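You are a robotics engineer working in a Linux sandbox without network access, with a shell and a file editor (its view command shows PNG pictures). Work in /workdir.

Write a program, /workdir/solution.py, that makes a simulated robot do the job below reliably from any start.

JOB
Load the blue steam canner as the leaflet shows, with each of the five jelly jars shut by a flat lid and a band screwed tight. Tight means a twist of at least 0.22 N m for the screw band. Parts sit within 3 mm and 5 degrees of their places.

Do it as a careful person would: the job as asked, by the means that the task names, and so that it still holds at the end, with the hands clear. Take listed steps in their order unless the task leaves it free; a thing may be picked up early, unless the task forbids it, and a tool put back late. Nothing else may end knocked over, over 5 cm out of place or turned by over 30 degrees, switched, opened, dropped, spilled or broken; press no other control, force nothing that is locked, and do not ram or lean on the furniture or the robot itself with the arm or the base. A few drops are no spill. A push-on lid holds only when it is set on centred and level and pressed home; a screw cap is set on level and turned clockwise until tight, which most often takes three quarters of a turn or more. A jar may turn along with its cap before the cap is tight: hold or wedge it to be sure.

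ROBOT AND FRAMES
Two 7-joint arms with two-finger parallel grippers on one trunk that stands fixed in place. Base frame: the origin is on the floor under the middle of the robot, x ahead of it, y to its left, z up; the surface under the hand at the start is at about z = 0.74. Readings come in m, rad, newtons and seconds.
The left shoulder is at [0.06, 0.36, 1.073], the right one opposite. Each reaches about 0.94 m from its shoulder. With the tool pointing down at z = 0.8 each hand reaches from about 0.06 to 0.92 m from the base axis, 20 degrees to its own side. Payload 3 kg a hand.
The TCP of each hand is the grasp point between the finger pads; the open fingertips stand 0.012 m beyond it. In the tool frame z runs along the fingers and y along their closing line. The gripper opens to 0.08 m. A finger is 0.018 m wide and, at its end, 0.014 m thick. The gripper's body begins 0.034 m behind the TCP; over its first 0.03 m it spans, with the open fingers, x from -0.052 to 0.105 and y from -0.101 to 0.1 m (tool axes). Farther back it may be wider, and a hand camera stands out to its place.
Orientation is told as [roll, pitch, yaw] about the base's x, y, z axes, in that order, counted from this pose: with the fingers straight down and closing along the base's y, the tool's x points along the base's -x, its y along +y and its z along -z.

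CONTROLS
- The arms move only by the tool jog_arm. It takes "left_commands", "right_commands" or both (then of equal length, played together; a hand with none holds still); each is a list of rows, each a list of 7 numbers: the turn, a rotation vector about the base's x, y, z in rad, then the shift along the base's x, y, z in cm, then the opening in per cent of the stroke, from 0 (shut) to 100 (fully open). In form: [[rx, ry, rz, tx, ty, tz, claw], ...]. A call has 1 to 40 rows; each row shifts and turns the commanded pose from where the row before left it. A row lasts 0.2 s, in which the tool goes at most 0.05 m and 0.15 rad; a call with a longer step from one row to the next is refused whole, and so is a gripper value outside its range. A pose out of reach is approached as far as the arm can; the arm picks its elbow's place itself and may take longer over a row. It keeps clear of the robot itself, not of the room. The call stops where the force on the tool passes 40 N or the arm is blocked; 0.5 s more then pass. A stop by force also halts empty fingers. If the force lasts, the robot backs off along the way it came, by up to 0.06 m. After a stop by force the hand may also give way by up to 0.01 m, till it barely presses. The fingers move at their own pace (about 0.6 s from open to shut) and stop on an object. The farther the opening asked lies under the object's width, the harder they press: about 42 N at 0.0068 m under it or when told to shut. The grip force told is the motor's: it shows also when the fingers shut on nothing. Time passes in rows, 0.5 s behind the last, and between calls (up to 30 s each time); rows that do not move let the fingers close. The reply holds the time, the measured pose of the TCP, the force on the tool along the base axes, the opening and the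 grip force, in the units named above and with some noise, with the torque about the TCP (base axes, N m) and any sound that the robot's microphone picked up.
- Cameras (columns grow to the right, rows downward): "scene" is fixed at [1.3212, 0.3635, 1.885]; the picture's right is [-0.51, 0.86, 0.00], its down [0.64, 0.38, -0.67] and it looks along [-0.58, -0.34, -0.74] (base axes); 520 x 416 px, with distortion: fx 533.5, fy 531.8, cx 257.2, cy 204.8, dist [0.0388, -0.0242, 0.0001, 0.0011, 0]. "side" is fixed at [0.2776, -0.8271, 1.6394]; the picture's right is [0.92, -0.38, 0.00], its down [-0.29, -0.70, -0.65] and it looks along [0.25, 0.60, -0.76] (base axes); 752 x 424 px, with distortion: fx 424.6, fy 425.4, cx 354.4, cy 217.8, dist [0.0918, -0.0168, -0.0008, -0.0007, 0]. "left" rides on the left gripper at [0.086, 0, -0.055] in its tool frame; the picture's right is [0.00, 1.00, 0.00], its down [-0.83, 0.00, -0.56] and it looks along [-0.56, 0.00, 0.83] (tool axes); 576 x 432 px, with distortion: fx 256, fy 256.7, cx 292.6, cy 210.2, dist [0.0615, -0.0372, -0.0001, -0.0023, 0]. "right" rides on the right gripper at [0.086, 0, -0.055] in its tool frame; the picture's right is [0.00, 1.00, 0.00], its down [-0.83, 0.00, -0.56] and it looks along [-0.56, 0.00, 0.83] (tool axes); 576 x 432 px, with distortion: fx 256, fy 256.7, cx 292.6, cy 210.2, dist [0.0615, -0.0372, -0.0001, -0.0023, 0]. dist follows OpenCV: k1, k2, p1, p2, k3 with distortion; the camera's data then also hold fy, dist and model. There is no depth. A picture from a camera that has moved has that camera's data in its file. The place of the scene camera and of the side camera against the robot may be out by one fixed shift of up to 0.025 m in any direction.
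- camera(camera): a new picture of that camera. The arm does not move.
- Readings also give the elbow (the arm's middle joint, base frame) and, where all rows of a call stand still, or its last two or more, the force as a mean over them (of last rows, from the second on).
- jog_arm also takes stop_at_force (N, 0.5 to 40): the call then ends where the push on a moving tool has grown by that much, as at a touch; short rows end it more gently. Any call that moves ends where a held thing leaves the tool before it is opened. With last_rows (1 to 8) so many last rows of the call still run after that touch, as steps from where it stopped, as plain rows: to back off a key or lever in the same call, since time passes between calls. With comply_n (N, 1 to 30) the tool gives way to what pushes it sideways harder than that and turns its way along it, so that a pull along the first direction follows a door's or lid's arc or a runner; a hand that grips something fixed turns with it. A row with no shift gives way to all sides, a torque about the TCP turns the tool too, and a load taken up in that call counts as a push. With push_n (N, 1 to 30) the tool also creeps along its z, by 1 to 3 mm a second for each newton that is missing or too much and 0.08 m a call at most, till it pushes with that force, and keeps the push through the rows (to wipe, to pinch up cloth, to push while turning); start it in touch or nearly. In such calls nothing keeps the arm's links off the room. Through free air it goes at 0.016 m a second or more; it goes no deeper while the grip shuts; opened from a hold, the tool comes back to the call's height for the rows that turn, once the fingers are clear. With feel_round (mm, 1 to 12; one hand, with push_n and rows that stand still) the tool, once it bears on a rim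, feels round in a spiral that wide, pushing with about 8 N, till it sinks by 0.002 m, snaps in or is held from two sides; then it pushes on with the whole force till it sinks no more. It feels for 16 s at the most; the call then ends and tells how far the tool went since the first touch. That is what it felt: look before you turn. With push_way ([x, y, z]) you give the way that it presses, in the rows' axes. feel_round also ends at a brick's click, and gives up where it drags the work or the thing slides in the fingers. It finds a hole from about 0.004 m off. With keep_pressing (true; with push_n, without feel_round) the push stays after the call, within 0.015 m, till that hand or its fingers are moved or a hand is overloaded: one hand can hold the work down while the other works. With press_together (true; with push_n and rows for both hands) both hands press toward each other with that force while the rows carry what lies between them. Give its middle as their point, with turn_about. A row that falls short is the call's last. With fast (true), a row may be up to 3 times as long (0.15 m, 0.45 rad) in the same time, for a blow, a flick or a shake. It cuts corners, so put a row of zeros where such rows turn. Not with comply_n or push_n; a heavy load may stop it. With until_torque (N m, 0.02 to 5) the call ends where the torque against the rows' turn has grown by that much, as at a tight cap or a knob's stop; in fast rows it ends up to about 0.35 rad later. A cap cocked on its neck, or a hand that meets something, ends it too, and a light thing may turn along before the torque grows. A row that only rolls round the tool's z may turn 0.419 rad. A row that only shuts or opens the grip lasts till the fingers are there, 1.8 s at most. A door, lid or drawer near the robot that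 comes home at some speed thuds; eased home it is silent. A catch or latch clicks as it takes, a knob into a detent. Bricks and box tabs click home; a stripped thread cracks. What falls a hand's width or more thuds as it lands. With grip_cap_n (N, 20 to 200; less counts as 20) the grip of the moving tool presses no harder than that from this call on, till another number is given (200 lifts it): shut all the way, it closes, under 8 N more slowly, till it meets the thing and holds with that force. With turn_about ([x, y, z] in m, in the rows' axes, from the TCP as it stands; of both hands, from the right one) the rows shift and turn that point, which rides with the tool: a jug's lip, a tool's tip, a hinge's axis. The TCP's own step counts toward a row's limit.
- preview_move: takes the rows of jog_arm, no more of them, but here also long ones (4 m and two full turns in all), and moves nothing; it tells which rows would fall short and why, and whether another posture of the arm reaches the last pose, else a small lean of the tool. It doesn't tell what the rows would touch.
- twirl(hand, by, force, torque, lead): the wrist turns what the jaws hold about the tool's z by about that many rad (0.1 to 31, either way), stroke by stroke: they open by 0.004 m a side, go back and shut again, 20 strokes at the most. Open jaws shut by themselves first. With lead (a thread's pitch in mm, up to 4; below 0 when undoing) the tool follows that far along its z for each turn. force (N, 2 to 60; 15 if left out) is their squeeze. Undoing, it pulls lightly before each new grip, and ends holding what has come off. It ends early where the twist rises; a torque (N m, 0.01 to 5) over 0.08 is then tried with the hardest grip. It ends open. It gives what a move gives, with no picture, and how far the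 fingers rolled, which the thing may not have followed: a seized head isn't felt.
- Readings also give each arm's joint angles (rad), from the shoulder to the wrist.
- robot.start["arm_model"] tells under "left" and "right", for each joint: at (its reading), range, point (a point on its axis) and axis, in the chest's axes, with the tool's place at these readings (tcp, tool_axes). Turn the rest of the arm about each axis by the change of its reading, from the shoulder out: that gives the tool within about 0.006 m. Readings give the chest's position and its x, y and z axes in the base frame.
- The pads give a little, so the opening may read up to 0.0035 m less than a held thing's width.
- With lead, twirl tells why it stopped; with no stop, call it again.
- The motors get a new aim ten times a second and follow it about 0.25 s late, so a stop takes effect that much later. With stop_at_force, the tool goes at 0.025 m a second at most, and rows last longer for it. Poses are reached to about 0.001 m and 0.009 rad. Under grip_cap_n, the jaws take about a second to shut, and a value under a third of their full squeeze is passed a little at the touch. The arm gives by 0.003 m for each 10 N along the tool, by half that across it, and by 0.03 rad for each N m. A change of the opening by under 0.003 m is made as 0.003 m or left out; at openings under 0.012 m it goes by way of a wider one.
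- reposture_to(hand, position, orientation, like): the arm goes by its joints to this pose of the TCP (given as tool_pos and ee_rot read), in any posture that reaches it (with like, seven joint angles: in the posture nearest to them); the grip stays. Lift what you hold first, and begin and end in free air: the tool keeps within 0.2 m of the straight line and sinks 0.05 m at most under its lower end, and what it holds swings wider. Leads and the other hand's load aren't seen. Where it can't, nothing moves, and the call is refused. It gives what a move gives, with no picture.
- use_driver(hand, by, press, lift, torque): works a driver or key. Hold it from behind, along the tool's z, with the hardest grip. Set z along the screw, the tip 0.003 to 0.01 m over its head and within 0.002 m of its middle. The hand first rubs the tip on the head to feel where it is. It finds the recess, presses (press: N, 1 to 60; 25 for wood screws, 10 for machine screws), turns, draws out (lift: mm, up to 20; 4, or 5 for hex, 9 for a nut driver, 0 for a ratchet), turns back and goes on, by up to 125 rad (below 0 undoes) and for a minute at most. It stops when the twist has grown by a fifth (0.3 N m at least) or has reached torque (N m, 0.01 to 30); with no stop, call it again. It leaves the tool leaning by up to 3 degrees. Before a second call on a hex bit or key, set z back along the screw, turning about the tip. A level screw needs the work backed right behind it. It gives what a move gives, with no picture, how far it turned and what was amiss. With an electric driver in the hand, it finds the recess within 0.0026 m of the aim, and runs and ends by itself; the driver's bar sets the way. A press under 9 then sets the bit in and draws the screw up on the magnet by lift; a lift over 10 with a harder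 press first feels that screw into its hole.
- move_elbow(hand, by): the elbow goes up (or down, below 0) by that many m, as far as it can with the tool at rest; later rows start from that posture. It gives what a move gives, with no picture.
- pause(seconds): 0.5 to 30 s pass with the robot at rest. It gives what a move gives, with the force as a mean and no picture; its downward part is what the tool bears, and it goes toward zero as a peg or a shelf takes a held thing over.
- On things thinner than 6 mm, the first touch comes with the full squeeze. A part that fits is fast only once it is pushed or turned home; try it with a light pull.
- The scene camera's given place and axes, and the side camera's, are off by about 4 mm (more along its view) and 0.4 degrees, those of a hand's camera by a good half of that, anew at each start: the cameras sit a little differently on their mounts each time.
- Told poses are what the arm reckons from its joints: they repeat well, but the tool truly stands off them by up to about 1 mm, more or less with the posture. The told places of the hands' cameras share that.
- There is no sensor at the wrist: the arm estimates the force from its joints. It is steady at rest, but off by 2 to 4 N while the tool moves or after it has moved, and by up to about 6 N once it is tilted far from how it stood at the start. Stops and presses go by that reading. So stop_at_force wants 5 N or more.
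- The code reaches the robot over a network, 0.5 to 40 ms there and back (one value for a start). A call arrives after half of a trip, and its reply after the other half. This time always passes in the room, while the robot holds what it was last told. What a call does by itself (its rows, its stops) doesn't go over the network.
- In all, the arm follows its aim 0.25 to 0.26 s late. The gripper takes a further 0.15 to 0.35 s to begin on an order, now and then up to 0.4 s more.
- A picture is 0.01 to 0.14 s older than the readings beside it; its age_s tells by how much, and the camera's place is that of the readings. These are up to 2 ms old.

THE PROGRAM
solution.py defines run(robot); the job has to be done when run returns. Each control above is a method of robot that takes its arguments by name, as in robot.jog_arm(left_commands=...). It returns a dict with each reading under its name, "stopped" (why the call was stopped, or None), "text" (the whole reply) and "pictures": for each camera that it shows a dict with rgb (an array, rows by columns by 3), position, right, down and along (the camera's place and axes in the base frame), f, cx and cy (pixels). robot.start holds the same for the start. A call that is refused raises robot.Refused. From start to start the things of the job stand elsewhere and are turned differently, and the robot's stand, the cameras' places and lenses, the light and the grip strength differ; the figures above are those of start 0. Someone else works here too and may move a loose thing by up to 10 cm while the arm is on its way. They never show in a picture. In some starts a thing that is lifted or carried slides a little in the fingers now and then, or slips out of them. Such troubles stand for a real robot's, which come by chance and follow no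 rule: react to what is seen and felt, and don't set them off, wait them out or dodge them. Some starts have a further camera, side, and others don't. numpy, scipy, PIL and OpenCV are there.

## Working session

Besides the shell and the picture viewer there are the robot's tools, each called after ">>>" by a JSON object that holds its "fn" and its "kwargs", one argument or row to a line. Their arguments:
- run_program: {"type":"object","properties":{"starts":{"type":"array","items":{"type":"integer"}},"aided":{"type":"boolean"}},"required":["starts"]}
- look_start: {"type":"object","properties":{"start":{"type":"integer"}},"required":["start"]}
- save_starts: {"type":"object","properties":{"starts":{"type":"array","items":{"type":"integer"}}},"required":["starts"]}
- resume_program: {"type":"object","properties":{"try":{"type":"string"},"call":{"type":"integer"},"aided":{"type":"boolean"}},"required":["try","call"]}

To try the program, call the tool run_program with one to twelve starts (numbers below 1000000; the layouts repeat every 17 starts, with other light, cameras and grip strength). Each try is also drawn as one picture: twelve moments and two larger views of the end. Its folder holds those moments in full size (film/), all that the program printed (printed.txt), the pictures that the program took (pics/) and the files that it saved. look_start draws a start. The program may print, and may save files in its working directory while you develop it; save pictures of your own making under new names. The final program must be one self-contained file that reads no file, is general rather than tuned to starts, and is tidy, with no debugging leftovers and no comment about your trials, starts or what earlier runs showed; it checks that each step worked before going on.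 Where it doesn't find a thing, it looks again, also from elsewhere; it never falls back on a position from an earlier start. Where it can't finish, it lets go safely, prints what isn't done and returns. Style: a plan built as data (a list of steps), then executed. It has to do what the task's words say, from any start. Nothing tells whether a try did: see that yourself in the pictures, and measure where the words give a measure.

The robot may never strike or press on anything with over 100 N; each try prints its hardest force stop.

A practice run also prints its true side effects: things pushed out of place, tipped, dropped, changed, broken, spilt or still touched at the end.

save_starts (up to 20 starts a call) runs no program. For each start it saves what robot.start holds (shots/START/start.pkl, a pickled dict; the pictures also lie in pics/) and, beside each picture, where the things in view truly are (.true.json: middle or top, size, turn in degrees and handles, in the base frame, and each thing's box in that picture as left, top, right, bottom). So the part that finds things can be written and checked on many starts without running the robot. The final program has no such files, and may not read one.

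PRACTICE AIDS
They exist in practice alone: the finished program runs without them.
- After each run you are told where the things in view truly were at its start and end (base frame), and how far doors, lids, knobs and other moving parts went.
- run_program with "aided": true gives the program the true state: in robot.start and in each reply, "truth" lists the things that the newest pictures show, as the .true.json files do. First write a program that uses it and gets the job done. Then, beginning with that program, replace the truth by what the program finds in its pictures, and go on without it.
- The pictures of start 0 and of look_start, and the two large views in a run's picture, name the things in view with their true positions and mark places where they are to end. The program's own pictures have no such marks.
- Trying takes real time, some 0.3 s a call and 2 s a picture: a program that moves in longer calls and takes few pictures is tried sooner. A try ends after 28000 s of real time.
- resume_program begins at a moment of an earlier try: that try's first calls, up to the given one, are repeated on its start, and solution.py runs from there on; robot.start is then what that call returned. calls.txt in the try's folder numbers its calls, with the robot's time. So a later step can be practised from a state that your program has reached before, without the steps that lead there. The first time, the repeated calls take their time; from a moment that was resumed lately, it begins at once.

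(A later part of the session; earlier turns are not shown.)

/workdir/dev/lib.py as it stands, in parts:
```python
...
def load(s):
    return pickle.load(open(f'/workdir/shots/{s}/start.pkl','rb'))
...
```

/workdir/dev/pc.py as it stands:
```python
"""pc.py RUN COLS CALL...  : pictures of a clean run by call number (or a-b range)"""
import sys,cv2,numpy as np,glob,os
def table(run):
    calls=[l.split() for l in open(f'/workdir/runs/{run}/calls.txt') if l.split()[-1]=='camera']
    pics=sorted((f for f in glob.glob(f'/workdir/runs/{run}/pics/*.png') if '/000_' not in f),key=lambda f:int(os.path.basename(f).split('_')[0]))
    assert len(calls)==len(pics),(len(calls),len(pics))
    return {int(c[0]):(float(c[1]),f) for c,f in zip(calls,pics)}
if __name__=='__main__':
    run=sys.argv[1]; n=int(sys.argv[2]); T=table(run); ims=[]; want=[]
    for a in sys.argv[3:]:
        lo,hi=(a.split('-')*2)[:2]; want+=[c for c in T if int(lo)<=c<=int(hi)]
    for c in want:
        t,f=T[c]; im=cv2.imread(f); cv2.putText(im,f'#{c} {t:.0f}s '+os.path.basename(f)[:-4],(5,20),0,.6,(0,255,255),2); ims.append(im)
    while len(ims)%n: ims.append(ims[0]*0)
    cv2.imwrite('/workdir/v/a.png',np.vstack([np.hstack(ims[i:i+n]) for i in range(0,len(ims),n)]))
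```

>>> {"fn": "run_program", "kwargs": {
  "starts": [700,701,702,703,704,705,706,707,708,709,710,711]
}}

```text
start 700: the program ran to its end; ended at 2642 s after 1388 calls; force stops 0; side effects: none; picture: runs/083_start700/film.png
truly, at the start (base frame, m): canner pan middle [0.708, -0.039, 0.759], turned -90.0 degrees; jar rack middle [0.751, -0.399, 0.771], turned -90.0 degrees; small jelly jar middle [0.479, 0.318, 0.769], turned -164.0 degrees; flat sealing lid middle [0.504, -0.137, 0.76], turned -87.0 degrees; small jelly jar middle [0.563, 0.278, 0.769], turned -95.0 degrees; flat sealing lid middle [0.508, -0.2, 0.76], turned -87.0 degrees; small jelly jar middle [0.493, 0.193, 0.769], turned -100.0 degrees; flat sealing lid middle [0.512, -0.263, 0.76], turned -87.0 degrees; small jelly jar middle [0.498, 0.08, 0.769], turned 77.0 degrees; flat sealing lid middle [0.515, -0.326, 0.76], turned -87.0 degrees; small jelly jar middle [0.72, 0.141, 0.769], turned 20.0 degrees; flat sealing lid middle [0.519, -0.389, 0.76], turned -87.0 degrees; glass canner dome middle [0.759, 0.347, 0.787], turned -118.0 degrees; dial thermometer middle [0.835, -0.239, 0.752], turned 141.0 degrees; screw band middle [0.595, -0.18, 0.746], turned -90.0 degrees; screw band middle [0.595, -0.26, 0.746], turned -90.0 degrees
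truly, at the end (base frame, m): canner pan middle [0.708, -0.039, 0.759], turned -90.0 degrees; jar rack middle [0.709, -0.039, 0.775], turned -60.0 degrees; small jelly jar middle [0.769, -0.045, 0.784], turned -158.0 degrees; flat sealing lid middle [0.769, -0.045, 0.813], turned 160.0 degrees; small jelly jar middle [0.721, -0.096, 0.784], turned -59.0 degrees; flat sealing lid middle [0.665, 0.003, 0.813], turned -117.0 degrees; small jelly jar middle [0.657, -0.068, 0.784], turned -58.0 degrees; flat sealing lid middle [0.721, -0.096, 0.813], turned -16.0 degrees; small jelly jar middle [0.734, 0.017, 0.784], turned 62.0 degrees; flat sealing lid middle [0.658, -0.068, 0.813], turned -154.0 degrees; small jelly jar middle [0.664, 0.003, 0.784], turned -26.0 degrees; flat sealing lid middle [0.735, 0.017, 0.813], turned -139.0 degrees; glass canner dome middle [0.759, 0.347, 0.787], turned -118.0 degrees; dial thermometer middle [0.835, -0.239, 0.752], turned 141.0 degrees; screw band middle [0.734, 0.017, 0.81], turned -98.0 degrees; screw band middle [0.721, -0.096, 0.81], turned 19.0 degrees
band 4 on its jar: the right arm was stopped in row 8 (right hand): the held thing left the tool; the commanded pose is now the measured one
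band 4 tight: the right arm doesn't reach there
band 4 tight: the right arm doesn't reach there
band 4 tight: the right arm doesn't reach there
band 4 tight: the right arm doesn't reach there
band 4 tight: the hand met something on its way to the band
band 4 tight: the right arm doesn't reach there
band 5 on its jar: the right hand has no room or reach there
band 5 on its jar: the right hand has no room or reach there
band 5 on its jar: the band isn't where it was
band 5 on its jar: the right hand has no room or reach there
band 5 on its jar: the right hand has no room or reach there
band 5 on its jar: the left hand has no room or reach there
band 5 on its jar: the right hand has no room or reach there
band 5 on its jar: the right hand has no room or reach there
band 5 on its jar: the band isn't where it was
band 5 on its jar: the left hand has no room or reach there
band 5 on its jar: the left hand has no room or reach there
band 5 on its jar: the right hand has no room or reach there
band 5 on its jar: the right hand has no room or reach there
band 5 on its jar: the right hand has no room or reach there
band 5 on its jar: the right hand has no room or reach there
band 5 on its jar: the right hand has no room or reach there
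Not done: band 5 on its jar, band 5 screwed down, band 5 tight, rack in the pan's middle, dome on the pan, thermometer into the dome.

start 701: the program ran to its end; ended at 1525 s after 920 calls; force stops 0; side effects: none; picture: runs/083_start701/film.png
truly, at the start (base frame, m): canner pan middle [0.66, 0.01, 0.759], turned -90.0 degrees; jar rack middle [0.691, -0.326, 0.771], turned -88.0 degrees; small jelly jar middle [0.483, 0.482, 0.769], turned -124.0 degrees; flat sealing lid middle [0.446, -0.147, 0.76], turned -90.0 degrees; small jelly jar middle [0.536, 0.378, 0.769], turned -13.0 degrees; flat sealing lid middle [0.446, -0.21, 0.76], turned -90.0 degrees; small jelly jar middle [0.474, 0.263, 0.769], turned 25.0 degrees; flat sealing lid middle [0.445, -0.273, 0.76], turned -90.0 degrees; small jelly jar middle [0.483, 0.101, 0.769], turned -67.0 degrees; flat sealing lid middle [0.445, -0.336, 0.76], turned -90.0 degrees; small jelly jar middle [0.613, 0.192, 0.769], turned 129.0 degrees; flat sealing lid middle [0.444, -0.399, 0.76], turned -90.0 degrees; glass canner dome middle [0.735, 0.387, 0.787], turned -65.0 degrees; dial thermometer middle [0.454, 0.021, 0.752], turned 163.0 degrees; screw band middle [0.48, -0.066, 0.746], turned -96.0 degrees; screw band middle [0.526, -0.212, 0.746], turned -93.0 degrees
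truly, at the end (base frame, m): canner pan middle [0.66, 0.01, 0.759], turned -90.0 degrees; jar rack middle [0.661, 0.01, 0.775], turned -57.0 degrees; small jelly jar middle [0.677, -0.048, 0.784], turned 168.0 degrees; flat sealing lid middle [0.721, 0.008, 0.813], turned 159.0 degrees; small jelly jar middle [0.721, 0.008, 0.784], turned -14.0 degrees; flat sealing lid middle [0.677, -0.048, 0.813], turned -89.0 degrees; small jelly jar middle [0.611, -0.024, 0.784], turned -14.0 degrees; flat sealing lid middle [0.615, 0.048, 0.813], turned -112.0 degrees; small jelly jar middle [0.682, 0.067, 0.784], turned -108.0 degrees; flat sealing lid middle [0.611, -0.023, 0.813], turned 135.0 degrees; small jelly jar middle [0.614, 0.047, 0.784], turned 80.0 degrees; flat sealing lid middle [0.682, 0.067, 0.813], turned -126.0 degrees; glass canner dome middle [0.66, 0.011, 0.815], turned -101.0 degrees; dial thermometer middle [0.66, 0.012, 0.849], turned 66.0 degrees; screw band middle [0.611, -0.024, 0.81], turned -130.0 degrees; screw band middle [0.614, 0.047, 0.81], turned -78.0 degrees
The canner is loaded.

start 702: the program ran to its end; ended at 1728 s after 1012 calls; force stops 0; side effects: none; picture: runs/083_start702/film.png
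truly, at the start (base frame, m): canner pan middle [0.76, -0.04, 0.759], turned -90.0 degrees; jar rack middle [0.781, -0.363, 0.771], turned -91.0 degrees; small jelly jar middle [0.603, 0.401, 0.769], turned 143.0 degrees; flat sealing lid middle [0.561, -0.147, 0.76], turned -89.0 degrees; small jelly jar middle [0.587, 0.291, 0.769], turned 118.0 degrees; flat sealing lid middle [0.562, -0.21, 0.76], turned -89.0 degrees; small jelly jar middle [0.644, 0.142, 0.769], turned -40.0 degrees; flat sealing lid middle [0.563, -0.273, 0.76], turned -89.0 degrees; small jelly jar middle [0.594, 0.023, 0.769], turned 96.0 degrees; flat sealing lid middle [0.565, -0.336, 0.76], turned -89.0 degrees; small jelly jar middle [0.784, 0.157, 0.769], turned 162.0 degrees; flat sealing lid middle [0.566, -0.399, 0.76], turned -89.0 degrees; glass canner dome middle [0.826, 0.329, 0.787], turned 82.0 degrees; dial thermometer middle [0.898, -0.253, 0.763], turned 107.0 degrees; screw band middle [0.648, -0.189, 0.746], turned -83.0 degrees; screw band middle [0.645, -0.26, 0.746], turned -90.0 degrees
truly, at the end (base frame, m): canner pan middle [0.76, -0.04, 0.759], turned -90.0 degrees; jar rack middle [0.76, -0.039, 0.775], turned -162.0 degrees; small jelly jar middle [0.7, -0.038, 0.784], turned 67.0 degrees; flat sealing lid middle [0.741, -0.097, 0.813], turned 3.0 degrees; small jelly jar middle [0.74, -0.097, 0.784], turned 122.0 degrees; flat sealing lid middle [0.7, -0.037, 0.813], turned 64.0 degrees; small jelly jar middle [0.807, -0.074, 0.784], turned -148.0 degrees; flat sealing lid middle [0.809, -0.004, 0.813], turned -5.0 degrees; small jelly jar middle [0.809, -0.004, 0.784], turned -9.0 degrees; flat sealing lid middle [0.807, -0.074, 0.813], turned -51.0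 degrees; small jelly jar middle [0.742, 0.02, 0.784], turned 36.0 degrees; flat sealing lid middle [0.742, 0.02, 0.813], turned -83.0 degrees; glass canner dome middle [0.761, -0.041, 0.815], turned 100.0 degrees; dial thermometer middle [0.762, -0.041, 0.849], turned 91.0 degrees; screw band middle [0.742, 0.02, 0.81], turned 33.0 degrees; screw band middle [0.74, -0.097, 0.81], turned -167.0 degrees
The canner is loaded.

start 703: the program ran to its end; ended at 1716 s after 999 calls; force stops 0; side effects: none; picture: runs/083_start703/film.png
truly, at the start (base frame, m): canner pan middle [0.81, -0.09, 0.759], turned -90.0 degrees; jar rack middle [0.86, -0.406, 0.771], turned -90.0 degrees; small jelly jar middle [0.656, 0.282, 0.769], turned 86.0 degrees; flat sealing lid middle [0.609, -0.244, 0.76], turned -89.0 degrees; small jelly jar middle [0.561, 0.099, 0.769], turned -2.0 degrees; flat sealing lid middle [0.61, -0.307, 0.76], turned -89.0 degrees; small jelly jar middle [0.655, 0.118, 0.769], turned 115.0 degrees; flat sealing lid middle [0.611, -0.37, 0.76], turned -89.0 degrees; small jelly jar middle [0.617, -0.043, 0.769], turned -10.0 degrees; flat sealing lid middle [0.611, -0.433, 0.76], turned -89.0 degrees; small jelly jar middle [0.843, 0.101, 0.769], turned 150.0 degrees; flat sealing lid middle [0.612, -0.496, 0.76], turned -89.0 degrees; glass canner dome middle [0.876, 0.301, 0.787], turned 23.0 degrees; dial thermometer middle [0.92, -0.306, 0.768], turned 61.0 degrees; screw band middle [0.636, -0.139, 0.746], turned -109.0 degrees; screw band middle [0.701, -0.281, 0.746], turned -110.0 degrees
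truly, at the end (base frame, m): canner pan middle [0.81, -0.09, 0.759], turned -90.0 degrees; jar rack middle [0.811, -0.089, 0.775], turned -144.0 degrees; small jelly jar middle [0.869, -0.108, 0.784], turned 43.0 degrees; flat sealing lid middle [0.81, -0.15, 0.813], turned -120.0 degrees; small jelly jar middle [0.81, -0.149, 0.784], turned 175.0 degrees; flat sealing lid middle [0.776, -0.039, 0.813], turned 13.0 degrees; small jelly jar middle [0.847, -0.041, 0.784], turned 170.0 degrees; flat sealing lid middle [0.847, -0.04, 0.813], turned -5.0 degrees; small jelly jar middle [0.776, -0.039, 0.784], turned 28.0 degrees; flat sealing lid middle [0.869, -0.108, 0.813], turned 87.0 degrees; small jelly jar middle [0.755, -0.106, 0.784], turned 123.0 degrees; flat sealing lid middle [0.754, -0.106, 0.813], turned 128.0 degrees; glass canner dome middle [0.811, -0.088, 0.815], turned 42.0 degrees; dial thermometer middle [0.811, -0.088, 0.849], turned -98.0 degrees; screw band middle [0.81, -0.149, 0.81], turned -95.0 degrees; screw band middle [0.869, -0.108, 0.81], turned 80.0 degrees
The canner is loaded.

start 704: the program ran to its end; ended at 1490 s after 883 calls; force stops 0; side effects: none; picture: runs/083_start704/film.png
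truly, at the start (base frame, m): canner pan middle [0.658, 0.021, 0.759], turned -93.0 degrees; jar rack middle [0.709, -0.357, 0.771], turned -82.0 degrees; small jelly jar middle [0.487, 0.479, 0.769], turned 40.0 degrees; flat sealing lid middle [0.471, -0.117, 0.76], turned -93.0 degrees; small jelly jar middle [0.508, 0.388, 0.769], turned -94.0 degrees; flat sealing lid middle [0.468, -0.18, 0.76], turned -93.0 degrees; small jelly jar middle [0.485, 0.269, 0.769], turned -158.0 degrees; flat sealing lid middle [0.465, -0.243, 0.76], turned -93.0 degrees; small jelly jar middle [0.472, 0.077, 0.769], turned -87.0 degrees; flat sealing lid middle [0.462, -0.306, 0.76], turned -93.0 degrees; small jelly jar middle [0.598, 0.192, 0.769], turned -2.0 degrees; flat sealing lid middle [0.459, -0.369, 0.76], turned -93.0 degrees; glass canner dome middle [0.837, 0.324, 0.787], turned 173.0 degrees; dial thermometer middle [0.779, -0.264, 0.763], turned 82.0 degrees; screw band middle [0.545, -0.13, 0.746], turned -90.0 degrees; screw band middle [0.545, -0.21, 0.746], turned -90.0 degrees
truly, at the end (base frame, m): canner pan middle [0.658, 0.021, 0.759], turned -93.0 degrees; jar rack middle [0.658, 0.022, 0.775], turned -52.0 degrees; small jelly jar middle [0.68, -0.034, 0.784], turned -70.0 degrees; flat sealing lid middle [0.675, 0.08, 0.813], turned -132.0 degrees; small jelly jar middle [0.718, 0.024, 0.784], turned -124.0 degrees; flat sealing lid middle [0.61, -0.014, 0.813], turned 133.0 degrees; small jelly jar middle [0.61, -0.015, 0.784], turned 162.0 degrees; flat sealing lid middle [0.609, 0.055, 0.813], turned -112.0 degrees; small jelly jar middle [0.675, 0.079, 0.784], turned -120.0 degrees; flat sealing lid middle [0.68, -0.035, 0.813], turned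 -138.0 degrees; small jelly jar middle [0.609, 0.056, 0.784], turned -56.0 degrees; flat sealing lid middle [0.719, 0.024, 0.813], turned 168.0 degrees; glass canner dome middle [0.658, 0.022, 0.815], turned 149.0 degrees; dial thermometer middle [0.658, 0.022, 0.849], turned -105.0 degrees; screw band middle [0.61, -0.015, 0.81], turned -86.0 degrees; screw band middle [0.609, 0.056, 0.81], turned 173.0 degrees
band 1 on its jar: the right arm was stopped in row 4 (right hand): the held thing left the tool; the commanded pose is now the measured one
The canner is loaded.

start 705: the program ran to its end; ended at 1924 s after 881 calls; force stops 0; side effects: jc jar on the floor; picture: runs/083_start705/film.png
truly, at the start (base frame, m): canner pan middle [0.71, -0.09, 0.759], turned -90.0 degrees; jar rack middle [0.758, -0.427, 0.771], turned -90.0 degrees; small jelly jar middle [0.551, 0.333, 0.769], turned 127.0 degrees; flat sealing lid middle [0.515, -0.246, 0.76], turned -91.0 degrees; small jelly jar middle [0.528, 0.247, 0.769], turned -71.0 degrees; flat sealing lid middle [0.514, -0.309, 0.76], turned -91.0 degrees; small jelly jar middle [0.554, 0.158, 0.769], turned 36.0 degrees; flat sealing lid middle [0.512, -0.372, 0.76], turned -91.0 degrees; small jelly jar middle [0.501, -0.027, 0.769], turned -81.0 degrees; flat sealing lid middle [0.51, -0.435, 0.76], turned -91.0 degrees; small jelly jar middle [0.721, 0.074, 0.769], turned 145.0 degrees; flat sealing lid middle [0.509, -0.498, 0.76], turned -91.0 degrees; glass canner dome middle [0.806, 0.285, 0.787], turned 150.0 degrees; dial thermometer middle [0.848, -0.282, 0.763], turned 148.0 degrees; screw band middle [0.595, -0.23, 0.746], turned -90.0 degrees; screw band middle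 [0.592, -0.306, 0.746], turned -87.0 degrees
truly, at the end (base frame, m): canner pan middle [0.71, -0.09, 0.759], turned -90.0 degrees; jar rack middle [0.712, -0.09, 0.775], turned -34.0 degrees; small jelly jar middle [0.748, -0.139, 0.784], turned 170.0 degrees; flat sealing lid middle [0.515, -0.246, 0.76], turned -91.0 degrees; small jelly jar middle [0.71, -0.03, 0.784], turned -57.0 degrees; flat sealing lid middle [0.514, -0.309, 0.76], turned -91.0 degrees; small jelly jar middle [0.678, -0.14, 0.784], turned 103.0 degrees; flat sealing lid middle [0.512, -0.372, 0.76], turned -91.0 degrees; small jelly jar middle [0.597, 0.271, 0.029], turned 125.0 degrees; flat sealing lid middle [0.51, -0.435, 0.76], turned -91.0 degrees; small jelly jar middle [0.655, -0.073, 0.784], turned 173.0 degrees; flat sealing lid middle [0.509, -0.498, 0.76], turned -91.0 degrees; glass canner dome middle [0.806, 0.285, 0.787], turned 150.0 degrees; dial thermometer middle [0.848, -0.282, 0.763], turned 148.0 degrees; screw band middle [0.595, -0.23, 0.746], turned -90.0 degrees; screw band middle [0.592, -0.306, 0.746], turned -87.0 degrees
jar 4 into the rack: the left arm was stopped in row 5 (left hand): the held thing left the tool; the commanded pose is now the measured one
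jar 4 into the rack: the left arm was stopped in row 8 (left hand): the held thing left the tool; the commanded pose is now the measured one
jar 4 into the rack: the jar isn't where it was
jar 4 into the rack: the jar has moved
jar 5 into the rack: the left hand has no room or reach there
jar 5 into the rack: the left hand has no room or reach there
jar 5 into the rack: the left hand has no room or reach there
jar 5 into the rack: the left hand has no room or reach there
jar 5 into the rack: the left hand has no room or reach there
jar 5 into the rack: the left hand has no room or reach there
jar 5 into the rack: the left hand has no room or reach there
jar 5 into the rack: the left hand has no room or reach there
jar 5 into the rack: the left hand has no room or reach there
jar 5 into the rack: the left hand has no room or reach there
jar 5 into the rack: the left hand has no room or reach there
jar 5 into the rack: the left hand has no room or reach there
jar 5 into the rack: the left hand has no room or reach there
jar 5 into the rack: the left hand has no room or reach there
jar 5 into the rack: the left hand has no room or reach there
jar 5 into the rack: the left hand has no room or reach there
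Not done: jar 5 into the rack, lid 1 on its jar, lid 2 on its jar, lid 3 on its jar, lid 4 on its jar, lid 5 on its jar, band 1 on its jar, band 1 screwed down, band 1 tight, band 2 on its jar, band 2 screwed down, band 2 tight, band 3 on its jar, band 3 screwed down, band 3 tight, band 4 on its jar, band 4 screwed down, band 4 tight, band 5 on its jar, band 5 screwed down, band 5 tight, rack in the pan's middle, dome on the pan, thermometer into the dome.

start 706: the program ran to its end; ended at 2372 s after 1348 calls; force stops 0; side effects: none; picture: runs/083_start706/film.png
truly, at the start (base frame, m): canner pan middle [0.748, 0.064, 0.759], turned -93.0 degrees; jar rack middle [0.753, -0.354, 0.771], turned -173.0 degrees; small jelly jar middle [0.653, 0.488, 0.769], turned -62.0 degrees; flat sealing lid middle [0.504, -0.055, 0.76], turned -87.0 degrees; small jelly jar middle [0.669, 0.378, 0.769], turned -86.0 degrees; flat sealing lid middle [0.506, -0.118, 0.76], turned -87.0 degrees; small jelly jar middle [0.536, 0.387, 0.769], turned 24.0 degrees; flat sealing lid middle [0.509, -0.181, 0.76], turned -87.0 degrees; small jelly jar middle [0.511, 0.194, 0.769], turned -52.0 degrees; flat sealing lid middle [0.512, -0.244, 0.76], turned -87.0 degrees; small jelly jar middle [0.615, 0.238, 0.769], turned -88.0 degrees; flat sealing lid middle [0.515, -0.307, 0.76], turned -87.0 degrees; glass canner dome middle [0.852, 0.404, 0.787], turned 19.0 degrees; dial thermometer middle [0.793, -0.218, 0.763], turned 178.0 degrees; screw band middle [0.588, -0.058, 0.746], turned -89.0 degrees; screw band middle [0.594, -0.166, 0.746], turned -107.0 degrees
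truly, at the end (base frame, m): canner pan middle [0.749, 0.064, 0.759], turned -93.0 degrees; jar rack middle [0.749, 0.064, 0.775], turned -144.0 degrees; small jelly jar middle [0.714, 0.111, 0.784], turned -138.0 degrees; flat sealing lid middle [0.69, 0.044, 0.813], turned 128.0 degrees; small jelly jar middle [0.69, 0.045, 0.784], turned -170.0 degrees; flat sealing lid middle [0.784, 0.112, 0.813], turned 158.0 degrees; small jelly jar middle [0.806, 0.046, 0.784], turned -36.0 degrees; flat sealing lid middle [0.714, 0.111, 0.813], turned 54.0 degrees; small jelly jar middle [0.784, 0.113, 0.784], turned 180.0 degrees; flat sealing lid middle [0.807, 0.046, 0.813], turned 92.0 degrees; small jelly jar middle [0.749, 0.003, 0.784], turned -155.0 degrees; flat sealing lid middle [0.749, 0.004, 0.813], turned -122.0 degrees; glass canner dome middle [0.748, 0.065, 0.815], turned -5.0 degrees; dial thermometer middle [0.749, 0.065, 0.849], turned 148.0 degrees; screw band middle [0.714, 0.111, 0.81], turned -168.0 degrees; screw band middle [0.784, 0.113, 0.81], turned 74.0 degrees
jar 2 into the rack: the jar slipped out
jar 3 into the rack: the left arm was stopped in row 4 (left hand): the held thing left the tool; the commanded pose is now the measured one
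jar 3 into the rack: the jar isn't properly between the fingers
jar 4 into the rack: the hand met something on its way to the jar
jar 5 into the rack: the jar isn't where it was
thermometer into the dome: the thermometer isn't properly between the fingers
The canner is loaded.

start 707: the program ran to its end; ended at 1575 s after 909 calls; force stops 0; side effects: none; picture: runs/083_start707/film.png
truly, at the start (base frame, m): canner pan middle [0.613, -0.033, 0.759], turned -88.0 degrees; jar rack middle [0.72, -0.455, 0.771], turned -76.0 degrees; small jelly jar middle [0.461, 0.397, 0.769], turned -19.0 degrees; flat sealing lid middle [0.408, -0.162, 0.76], turned -93.0 degrees; small jelly jar middle [0.457, 0.314, 0.769], turned 116.0 degrees; flat sealing lid middle [0.405, -0.225, 0.76], turned -93.0 degrees; small jelly jar middle [0.468, 0.217, 0.769], turned -97.0 degrees; flat sealing lid middle [0.401, -0.288, 0.76], turned -93.0 degrees; small jelly jar middle [0.44, 0.023, 0.769], turned 175.0 degrees; flat sealing lid middle [0.398, -0.351, 0.76], turned -93.0 degrees; small jelly jar middle [0.631, 0.136, 0.769], turned -73.0 degrees; flat sealing lid middle [0.394, -0.413, 0.76], turned -93.0 degrees; glass canner dome middle [0.648, 0.322, 0.787], turned -106.0 degrees; dial thermometer middle [0.727, -0.341, 0.763], turned 88.0 degrees; screw band middle [0.497, -0.192, 0.746], turned -91.0 degrees; screw band middle [0.495, -0.26, 0.746], turned -90.0 degrees
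truly, at the end (base frame, m): canner pan middle [0.613, -0.033, 0.759], turned -88.0 degrees; jar rack middle [0.614, -0.033, 0.775], turned -36.0 degrees; small jelly jar middle [0.579, -0.082, 0.784], turned 28.0 degrees; flat sealing lid middle [0.672, -0.014, 0.813], turned 136.0 degrees; small jelly jar middle [0.556, -0.015, 0.784], turned 142.0 degrees; flat sealing lid middle [0.65, -0.082, 0.813], turned -114.0 degrees; small jelly jar middle [0.672, -0.014, 0.784], turned 158.0 degrees; flat sealing lid middle [0.579, -0.082, 0.813], turned 12.0 degrees; small jelly jar middle [0.614, 0.028, 0.784], turned 93.0 degrees; flat sealing lid middle [0.556, -0.014, 0.813], turned -24.0 degrees; small jelly jar middle [0.65, -0.082, 0.784], turned -115.0 degrees; flat sealing lid middle [0.614, 0.028, 0.813], turned -176.0 degrees; glass canner dome middle [0.613, -0.034, 0.815], turned -137.0 degrees; dial thermometer middle [0.614, -0.034, 0.849], turned -114.0 degrees; screw band middle [0.579, -0.082, 0.81], turned 64.0 degrees; screw band middle [0.65, -0.082, 0.81], turned -101.0 degrees
band 4 tight: the right arm was stopped in row 5 (right hand): the held thing left the tool; the commanded pose is now the measured one
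The canner is loaded.

start 708: the program ran to its end; ended at 1542 s after 943 calls; force stops 0; side effects: none; picture: runs/083_start708/film.png
truly, at the start (base frame, m): canner pan middle [0.68, 0.057, 0.759], turned -87.0 degrees; jar rack middle [0.715, -0.284, 0.771], turned -86.0 degrees; small jelly jar middle [0.477, 0.345, 0.769], turned 76.0 degrees; flat sealing lid middle [0.473, -0.094, 0.76], turned -90.0 degrees; small jelly jar middle [0.578, 0.404, 0.769], turned -101.0 degrees; flat sealing lid middle [0.473, -0.157, 0.76], turned -90.0 degrees; small jelly jar middle [0.571, 0.332, 0.769], turned 1.0 degrees; flat sealing lid middle [0.473, -0.22, 0.76], turned -90.0 degrees; small jelly jar middle [0.491, 0.144, 0.769], turned -133.0 degrees; flat sealing lid middle [0.473, -0.283, 0.76], turned -90.0 degrees; small jelly jar middle [0.682, 0.244, 0.769], turned 86.0 degrees; flat sealing lid middle [0.473, -0.346, 0.76], turned -90.0 degrees; glass canner dome middle [0.788, 0.461, 0.787], turned 74.0 degrees; dial thermometer middle [0.754, -0.044, 0.763], turned -47.0 degrees; screw band middle [0.507, 0.053, 0.746], turned 176.0 degrees; screw band middle [0.548, -0.167, 0.746], turned -95.0 degrees
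truly, at the end (base frame, m): canner pan middle [0.68, 0.057, 0.759], turned -87.0 degrees; jar rack middle [0.681, 0.057, 0.775], turned -103.0 degrees; small jelly jar middle [0.736, 0.08, 0.784], turned -58.0 degrees; flat sealing lid middle [0.676, 0.117, 0.813], turned -129.0 degrees; small jelly jar middle [0.676, 0.118, 0.784], turned 173.0 degrees; flat sealing lid middle [0.72, 0.012, 0.813], turned -70.0 degrees; small jelly jar middle [0.721, 0.012, 0.784], turned -14.0 degrees; flat sealing lid middle [0.736, 0.081, 0.813], turned -57.0 degrees; small jelly jar middle [0.65, 0.005, 0.784], turned 140.0 degrees; flat sealing lid middle [0.623, 0.07, 0.813], turned 114.0 degrees; small jelly jar middle [0.623, 0.07, 0.784], turned 21.0 degrees; flat sealing lid middle [0.65, 0.005, 0.813], turned -148.0 degrees; glass canner dome middle [0.681, 0.057, 0.815], turned 37.0 degrees; dial thermometer middle [0.682, 0.057, 0.849], turned 96.0 degrees; screw band middle [0.676, 0.118, 0.81], turned 159.0 degrees; screw band middle [0.721, 0.012, 0.81], turned -15.0 degrees
The canner is loaded.

start 709: the program ran to its end; ended at 1772 s after 1023 calls; force stops 0; side effects: none; picture: runs/083_start709/film.png
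truly, at the start (base frame, m): canner pan middle [0.76, -0.14, 0.759], turned -90.0 degrees; jar rack middle [0.871, -0.561, 0.771], turned 162.0 degrees; small jelly jar middle [0.557, 0.311, 0.769], turned 179.0 degrees; flat sealing lid middle [0.543, -0.207, 0.76], turned -89.0 degrees; small jelly jar middle [0.573, 0.181, 0.769], turned -62.0 degrees; flat sealing lid middle [0.544, -0.27, 0.76], turned -89.0 degrees; small jelly jar middle [0.685, 0.014, 0.769], turned -88.0 degrees; flat sealing lid middle [0.546, -0.333, 0.76], turned -89.0 degrees; small jelly jar middle [0.564, -0.054, 0.769], turned -78.0 degrees; flat sealing lid middle [0.547, -0.396, 0.76], turned -89.0 degrees; small jelly jar middle [0.814, 0.013, 0.769], turned -176.0 degrees; flat sealing lid middle [0.548, -0.459, 0.76], turned -89.0 degrees; glass canner dome middle [0.814, 0.219, 0.787], turned -162.0 degrees; dial thermometer middle [0.742, -0.395, 0.763], turned 43.0 degrees; screw band middle [0.631, -0.289, 0.746], turned -95.0 degrees; screw band middle [0.645, -0.36, 0.746], turned -90.0 degrees
truly, at the end (base frame, m): canner pan middle [0.759, -0.14, 0.759], turned -90.0 degrees; jar rack middle [0.759, -0.141, 0.775], turned -5.0 degrees; small jelly jar middle [0.729, -0.088, 0.784], turned 139.0 degrees; flat sealing lid middle [0.8, -0.095, 0.813], turned 145.0 degrees; small jelly jar middle [0.7, -0.153, 0.784], turned -43.0 degrees; flat sealing lid middle [0.729, -0.088, 0.813], turned 147.0 degrees; small jelly jar middle [0.814, -0.165, 0.784], turned -107.0 degrees; flat sealing lid middle [0.814, -0.164, 0.813], turned -32.0 degrees; small jelly jar middle [0.753, -0.2, 0.784], turned 37.0 degrees; flat sealing lid middle [0.699, -0.153, 0.813], turned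 134.0 degrees; small jelly jar middle [0.799, -0.095, 0.784], turned 1.0 degrees; flat sealing lid middle [0.753, -0.2, 0.813], turned 157.0 degrees; glass canner dome middle [0.759, -0.141, 0.815], turned -156.0 degrees; dial thermometer middle [0.759, -0.142, 0.849], turned 142.0 degrees; screw band middle [0.814, -0.165, 0.81], turned 54.0 degrees; screw band middle [0.729, -0.088, 0.81], turned -51.0 degrees
jar 5 into the rack: the jar isn't where it was
The canner is loaded.

start 710: the program ran to its end; ended at 2153 s after 1339 calls; force stops 0; side effects: none; picture: runs/083_start710/film.png
truly, at the start (base frame, m): canner pan middle [0.591, -0.089, 0.759], turned -90.0 degrees; jar rack middle [0.699, -0.524, 0.771], turned 89.0 degrees; small jelly jar middle [0.422, 0.346, 0.769], turned 20.0 degrees; flat sealing lid middle [0.397, -0.224, 0.76], turned -86.0 degrees; small jelly jar middle [0.43, 0.237, 0.769], turned -150.0 degrees; flat sealing lid middle [0.402, -0.286, 0.76], turned -86.0 degrees; small jelly jar middle [0.402, 0.152, 0.769], turned -85.0 degrees; flat sealing lid middle [0.407, -0.349, 0.76], turned -86.0 degrees; small jelly jar middle [0.407, -0.073, 0.769], turned -86.0 degrees; flat sealing lid middle [0.411, -0.412, 0.76], turned -86.0 degrees; small jelly jar middle [0.631, 0.117, 0.769], turned -1.0 degrees; flat sealing lid middle [0.416, -0.475, 0.76], turned -86.0 degrees; glass canner dome middle [0.634, 0.315, 0.787], turned 161.0 degrees; dial thermometer middle [0.767, -0.163, 0.752], turned 3.0 degrees; screw band middle [0.495, -0.23, 0.746], turned -90.0 degrees; screw band middle [0.577, -0.346, 0.746], turned -120.0 degrees
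truly, at the end (base frame, m): canner pan middle [0.591, -0.089, 0.759], turned -90.0 degrees; jar rack middle [0.592, -0.089, 0.775], turned 126.0 degrees; small jelly jar middle [0.573, -0.146, 0.784], turned 20.0 degrees; flat sealing lid middle [0.639, -0.124, 0.813], turned 153.0 degrees; small jelly jar middle [0.532, -0.09, 0.784], turned 139.0 degrees; flat sealing lid middle [0.573, -0.146, 0.813], turned -39.0 degrees; small jelly jar middle [0.64, -0.054, 0.784], turned -174.0 degrees; flat sealing lid middle [0.573, -0.031, 0.813], turned -177.0 degrees; small jelly jar middle [0.639, -0.124, 0.784], turned -157.0 degrees; flat sealing lid middle [0.532, -0.09, 0.813], turned 65.0 degrees; small jelly jar middle [0.573, -0.031, 0.784], turned -42.0 degrees; flat sealing lid middle [0.641, -0.055, 0.813], turned 147.0 degrees; glass canner dome middle [0.592, -0.089, 0.815], turned 125.0 degrees; dial thermometer middle [0.592, -0.089, 0.849], turned 61.0 degrees; screw band middle [0.573, -0.146, 0.81], turned 13.0 degrees; screw band middle [0.639, -0.124, 0.81], turned -142.0 degrees
jar 3 into the rack: the jar slipped out
band 4 tight: the right arm was stopped in row 4 (right hand): the held thing left the tool; the commanded pose is now the measured one
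band 4 tight: the shut jar leaned in the rack and is taken out
thermometer into the dome: the thermometer lay too closely hemmed in and is moved
The canner is loaded.

start 711: the program ran to its end; ended at 1696 s after 1013 calls; force stops 0; side effects: none; picture: runs/083_start711/film.png
truly, at the start (base frame, m): canner pan middle [0.752, -0.041, 0.759], turned -94.0 degrees; jar rack middle [0.768, -0.485, 0.771], turned 62.0 degrees; small jelly jar middle [0.522, 0.449, 0.769], turned -102.0 degrees; flat sealing lid middle [0.508, -0.198, 0.76], turned -92.0 degrees; small jelly jar middle [0.645, 0.244, 0.769], turned -165.0 degrees; flat sealing lid middle [0.506, -0.261, 0.76], turned -92.0 degrees; small jelly jar middle [0.52, 0.215, 0.769], turned 76.0 degrees; flat sealing lid middle [0.504, -0.324, 0.76], turned -92.0 degrees; small jelly jar middle [0.54, 0.017, 0.769], turned 178.0 degrees; flat sealing lid middle [0.501, -0.386, 0.76], turned -92.0 degrees; small jelly jar middle [0.595, 0.131, 0.769], turned -104.0 degrees; flat sealing lid middle [0.499, -0.449, 0.76], turned -92.0 degrees; glass canner dome middle [0.907, 0.315, 0.787], turned -28.0 degrees; dial thermometer middle [0.891, -0.309, 0.763], turned 133.0 degrees; screw band middle [0.526, -0.113, 0.746], turned -65.0 degrees; screw band middle [0.592, -0.221, 0.746], turned 100.0 degrees
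truly, at the end (base frame, m): canner pan middle [0.752, -0.041, 0.759], turned -94.0 degrees; jar rack middle [0.752, -0.041, 0.775], turned 43.0 degrees; small jelly jar middle [0.692, -0.029, 0.784], turned 140.0 degrees; flat sealing lid middle [0.793, -0.085, 0.813], turned -106.0 degrees; small jelly jar middle [0.807, -0.015, 0.784], turned 94.0 degrees; flat sealing lid middle [0.723, -0.094, 0.813], turned 162.0 degrees; small jelly jar middle [0.744, 0.019, 0.784], turned 39.0 degrees; flat sealing lid middle [0.693, -0.029, 0.813], turned 149.0 degrees; small jelly jar middle [0.794, -0.084, 0.784], turned 148.0 degrees; flat sealing lid middle [0.807, -0.014, 0.813], turned -5.0 degrees; small jelly jar middle [0.722, -0.094, 0.784], turned 8.0 degrees; flat sealing lid middle [0.744, 0.019, 0.813], turned 76.0 degrees; glass canner dome middle [0.753, -0.043, 0.815], turned -100.0 degrees; dial thermometer middle [0.754, -0.043, 0.849], turned 54.0 degrees; screw band middle [0.722, -0.094, 0.81], turned -176.0 degrees; screw band middle [0.794, -0.084, 0.81], turned -80.0 degrees
The canner is loaded.
```

```bash
cd /workdir; cmp solution.py dev/final_v6.py && echo "solution is the tested file"; cat > dev/t69.py <<'E'
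import pc,cv2,numpy as np
ims=[]
for s in range(700,712):
    run=f'083_start{s}'; T=pc.table(run); c=sorted(T)[-1]
    im=cv2.imread(T[c][1]); cv2.putText(im,f'{s} #{c}',(5,24),0,.8,(0,255,255),2); ims.append(im)
cv2.imwrite('/workdir/v/b.png',np.vstack([np.hstack(ims[i:i+4]) for i in range(0,12,4)]))
ims=[]
for s in range(701,712):
    if s==705: continue
    run=f'083_start{s}'; T=pc.table(run)
    import json
    # the last views from over the pan before the dome goes on: first picture of the left camera after the last tightening
    cs=sorted(T); J={c:json.load(open(T[c][1][:-3]+'json')) for c in cs}
    pick=None
    for a,b,c in zip(cs,cs[1:],cs[2:]):
        if all('left' in T[k][1] and abs(J[k]['position'][2]-.99)<.004 for k in (a,b,c)) and a>600 and pick is None: pick=b
    im=cv2.imread(T[pick][1]); cv2.putText(im,f'{s} #{pick}',(5,24),0,.8,(0,255,255),2); ims.append(im)
ims+= [ims[0]*0]*2
cv2.imwrite('/workdir/v/c.png',np.vstack([np.hstack(ims[i:i+4]) for i in range(0,12,4)]))
E
cd dev; python3 t69.py; ls ../runs/083_start700/film
```

```text
solution is the tested file
00_0s.png
01_67s.png
02_149s.png
03_241s.png
04_376s.png
05_591s.png
06_906s.png
07_1119s.png
08_1379s.png
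09_1697s.png
10_2209s.png
11_2642s.png
```

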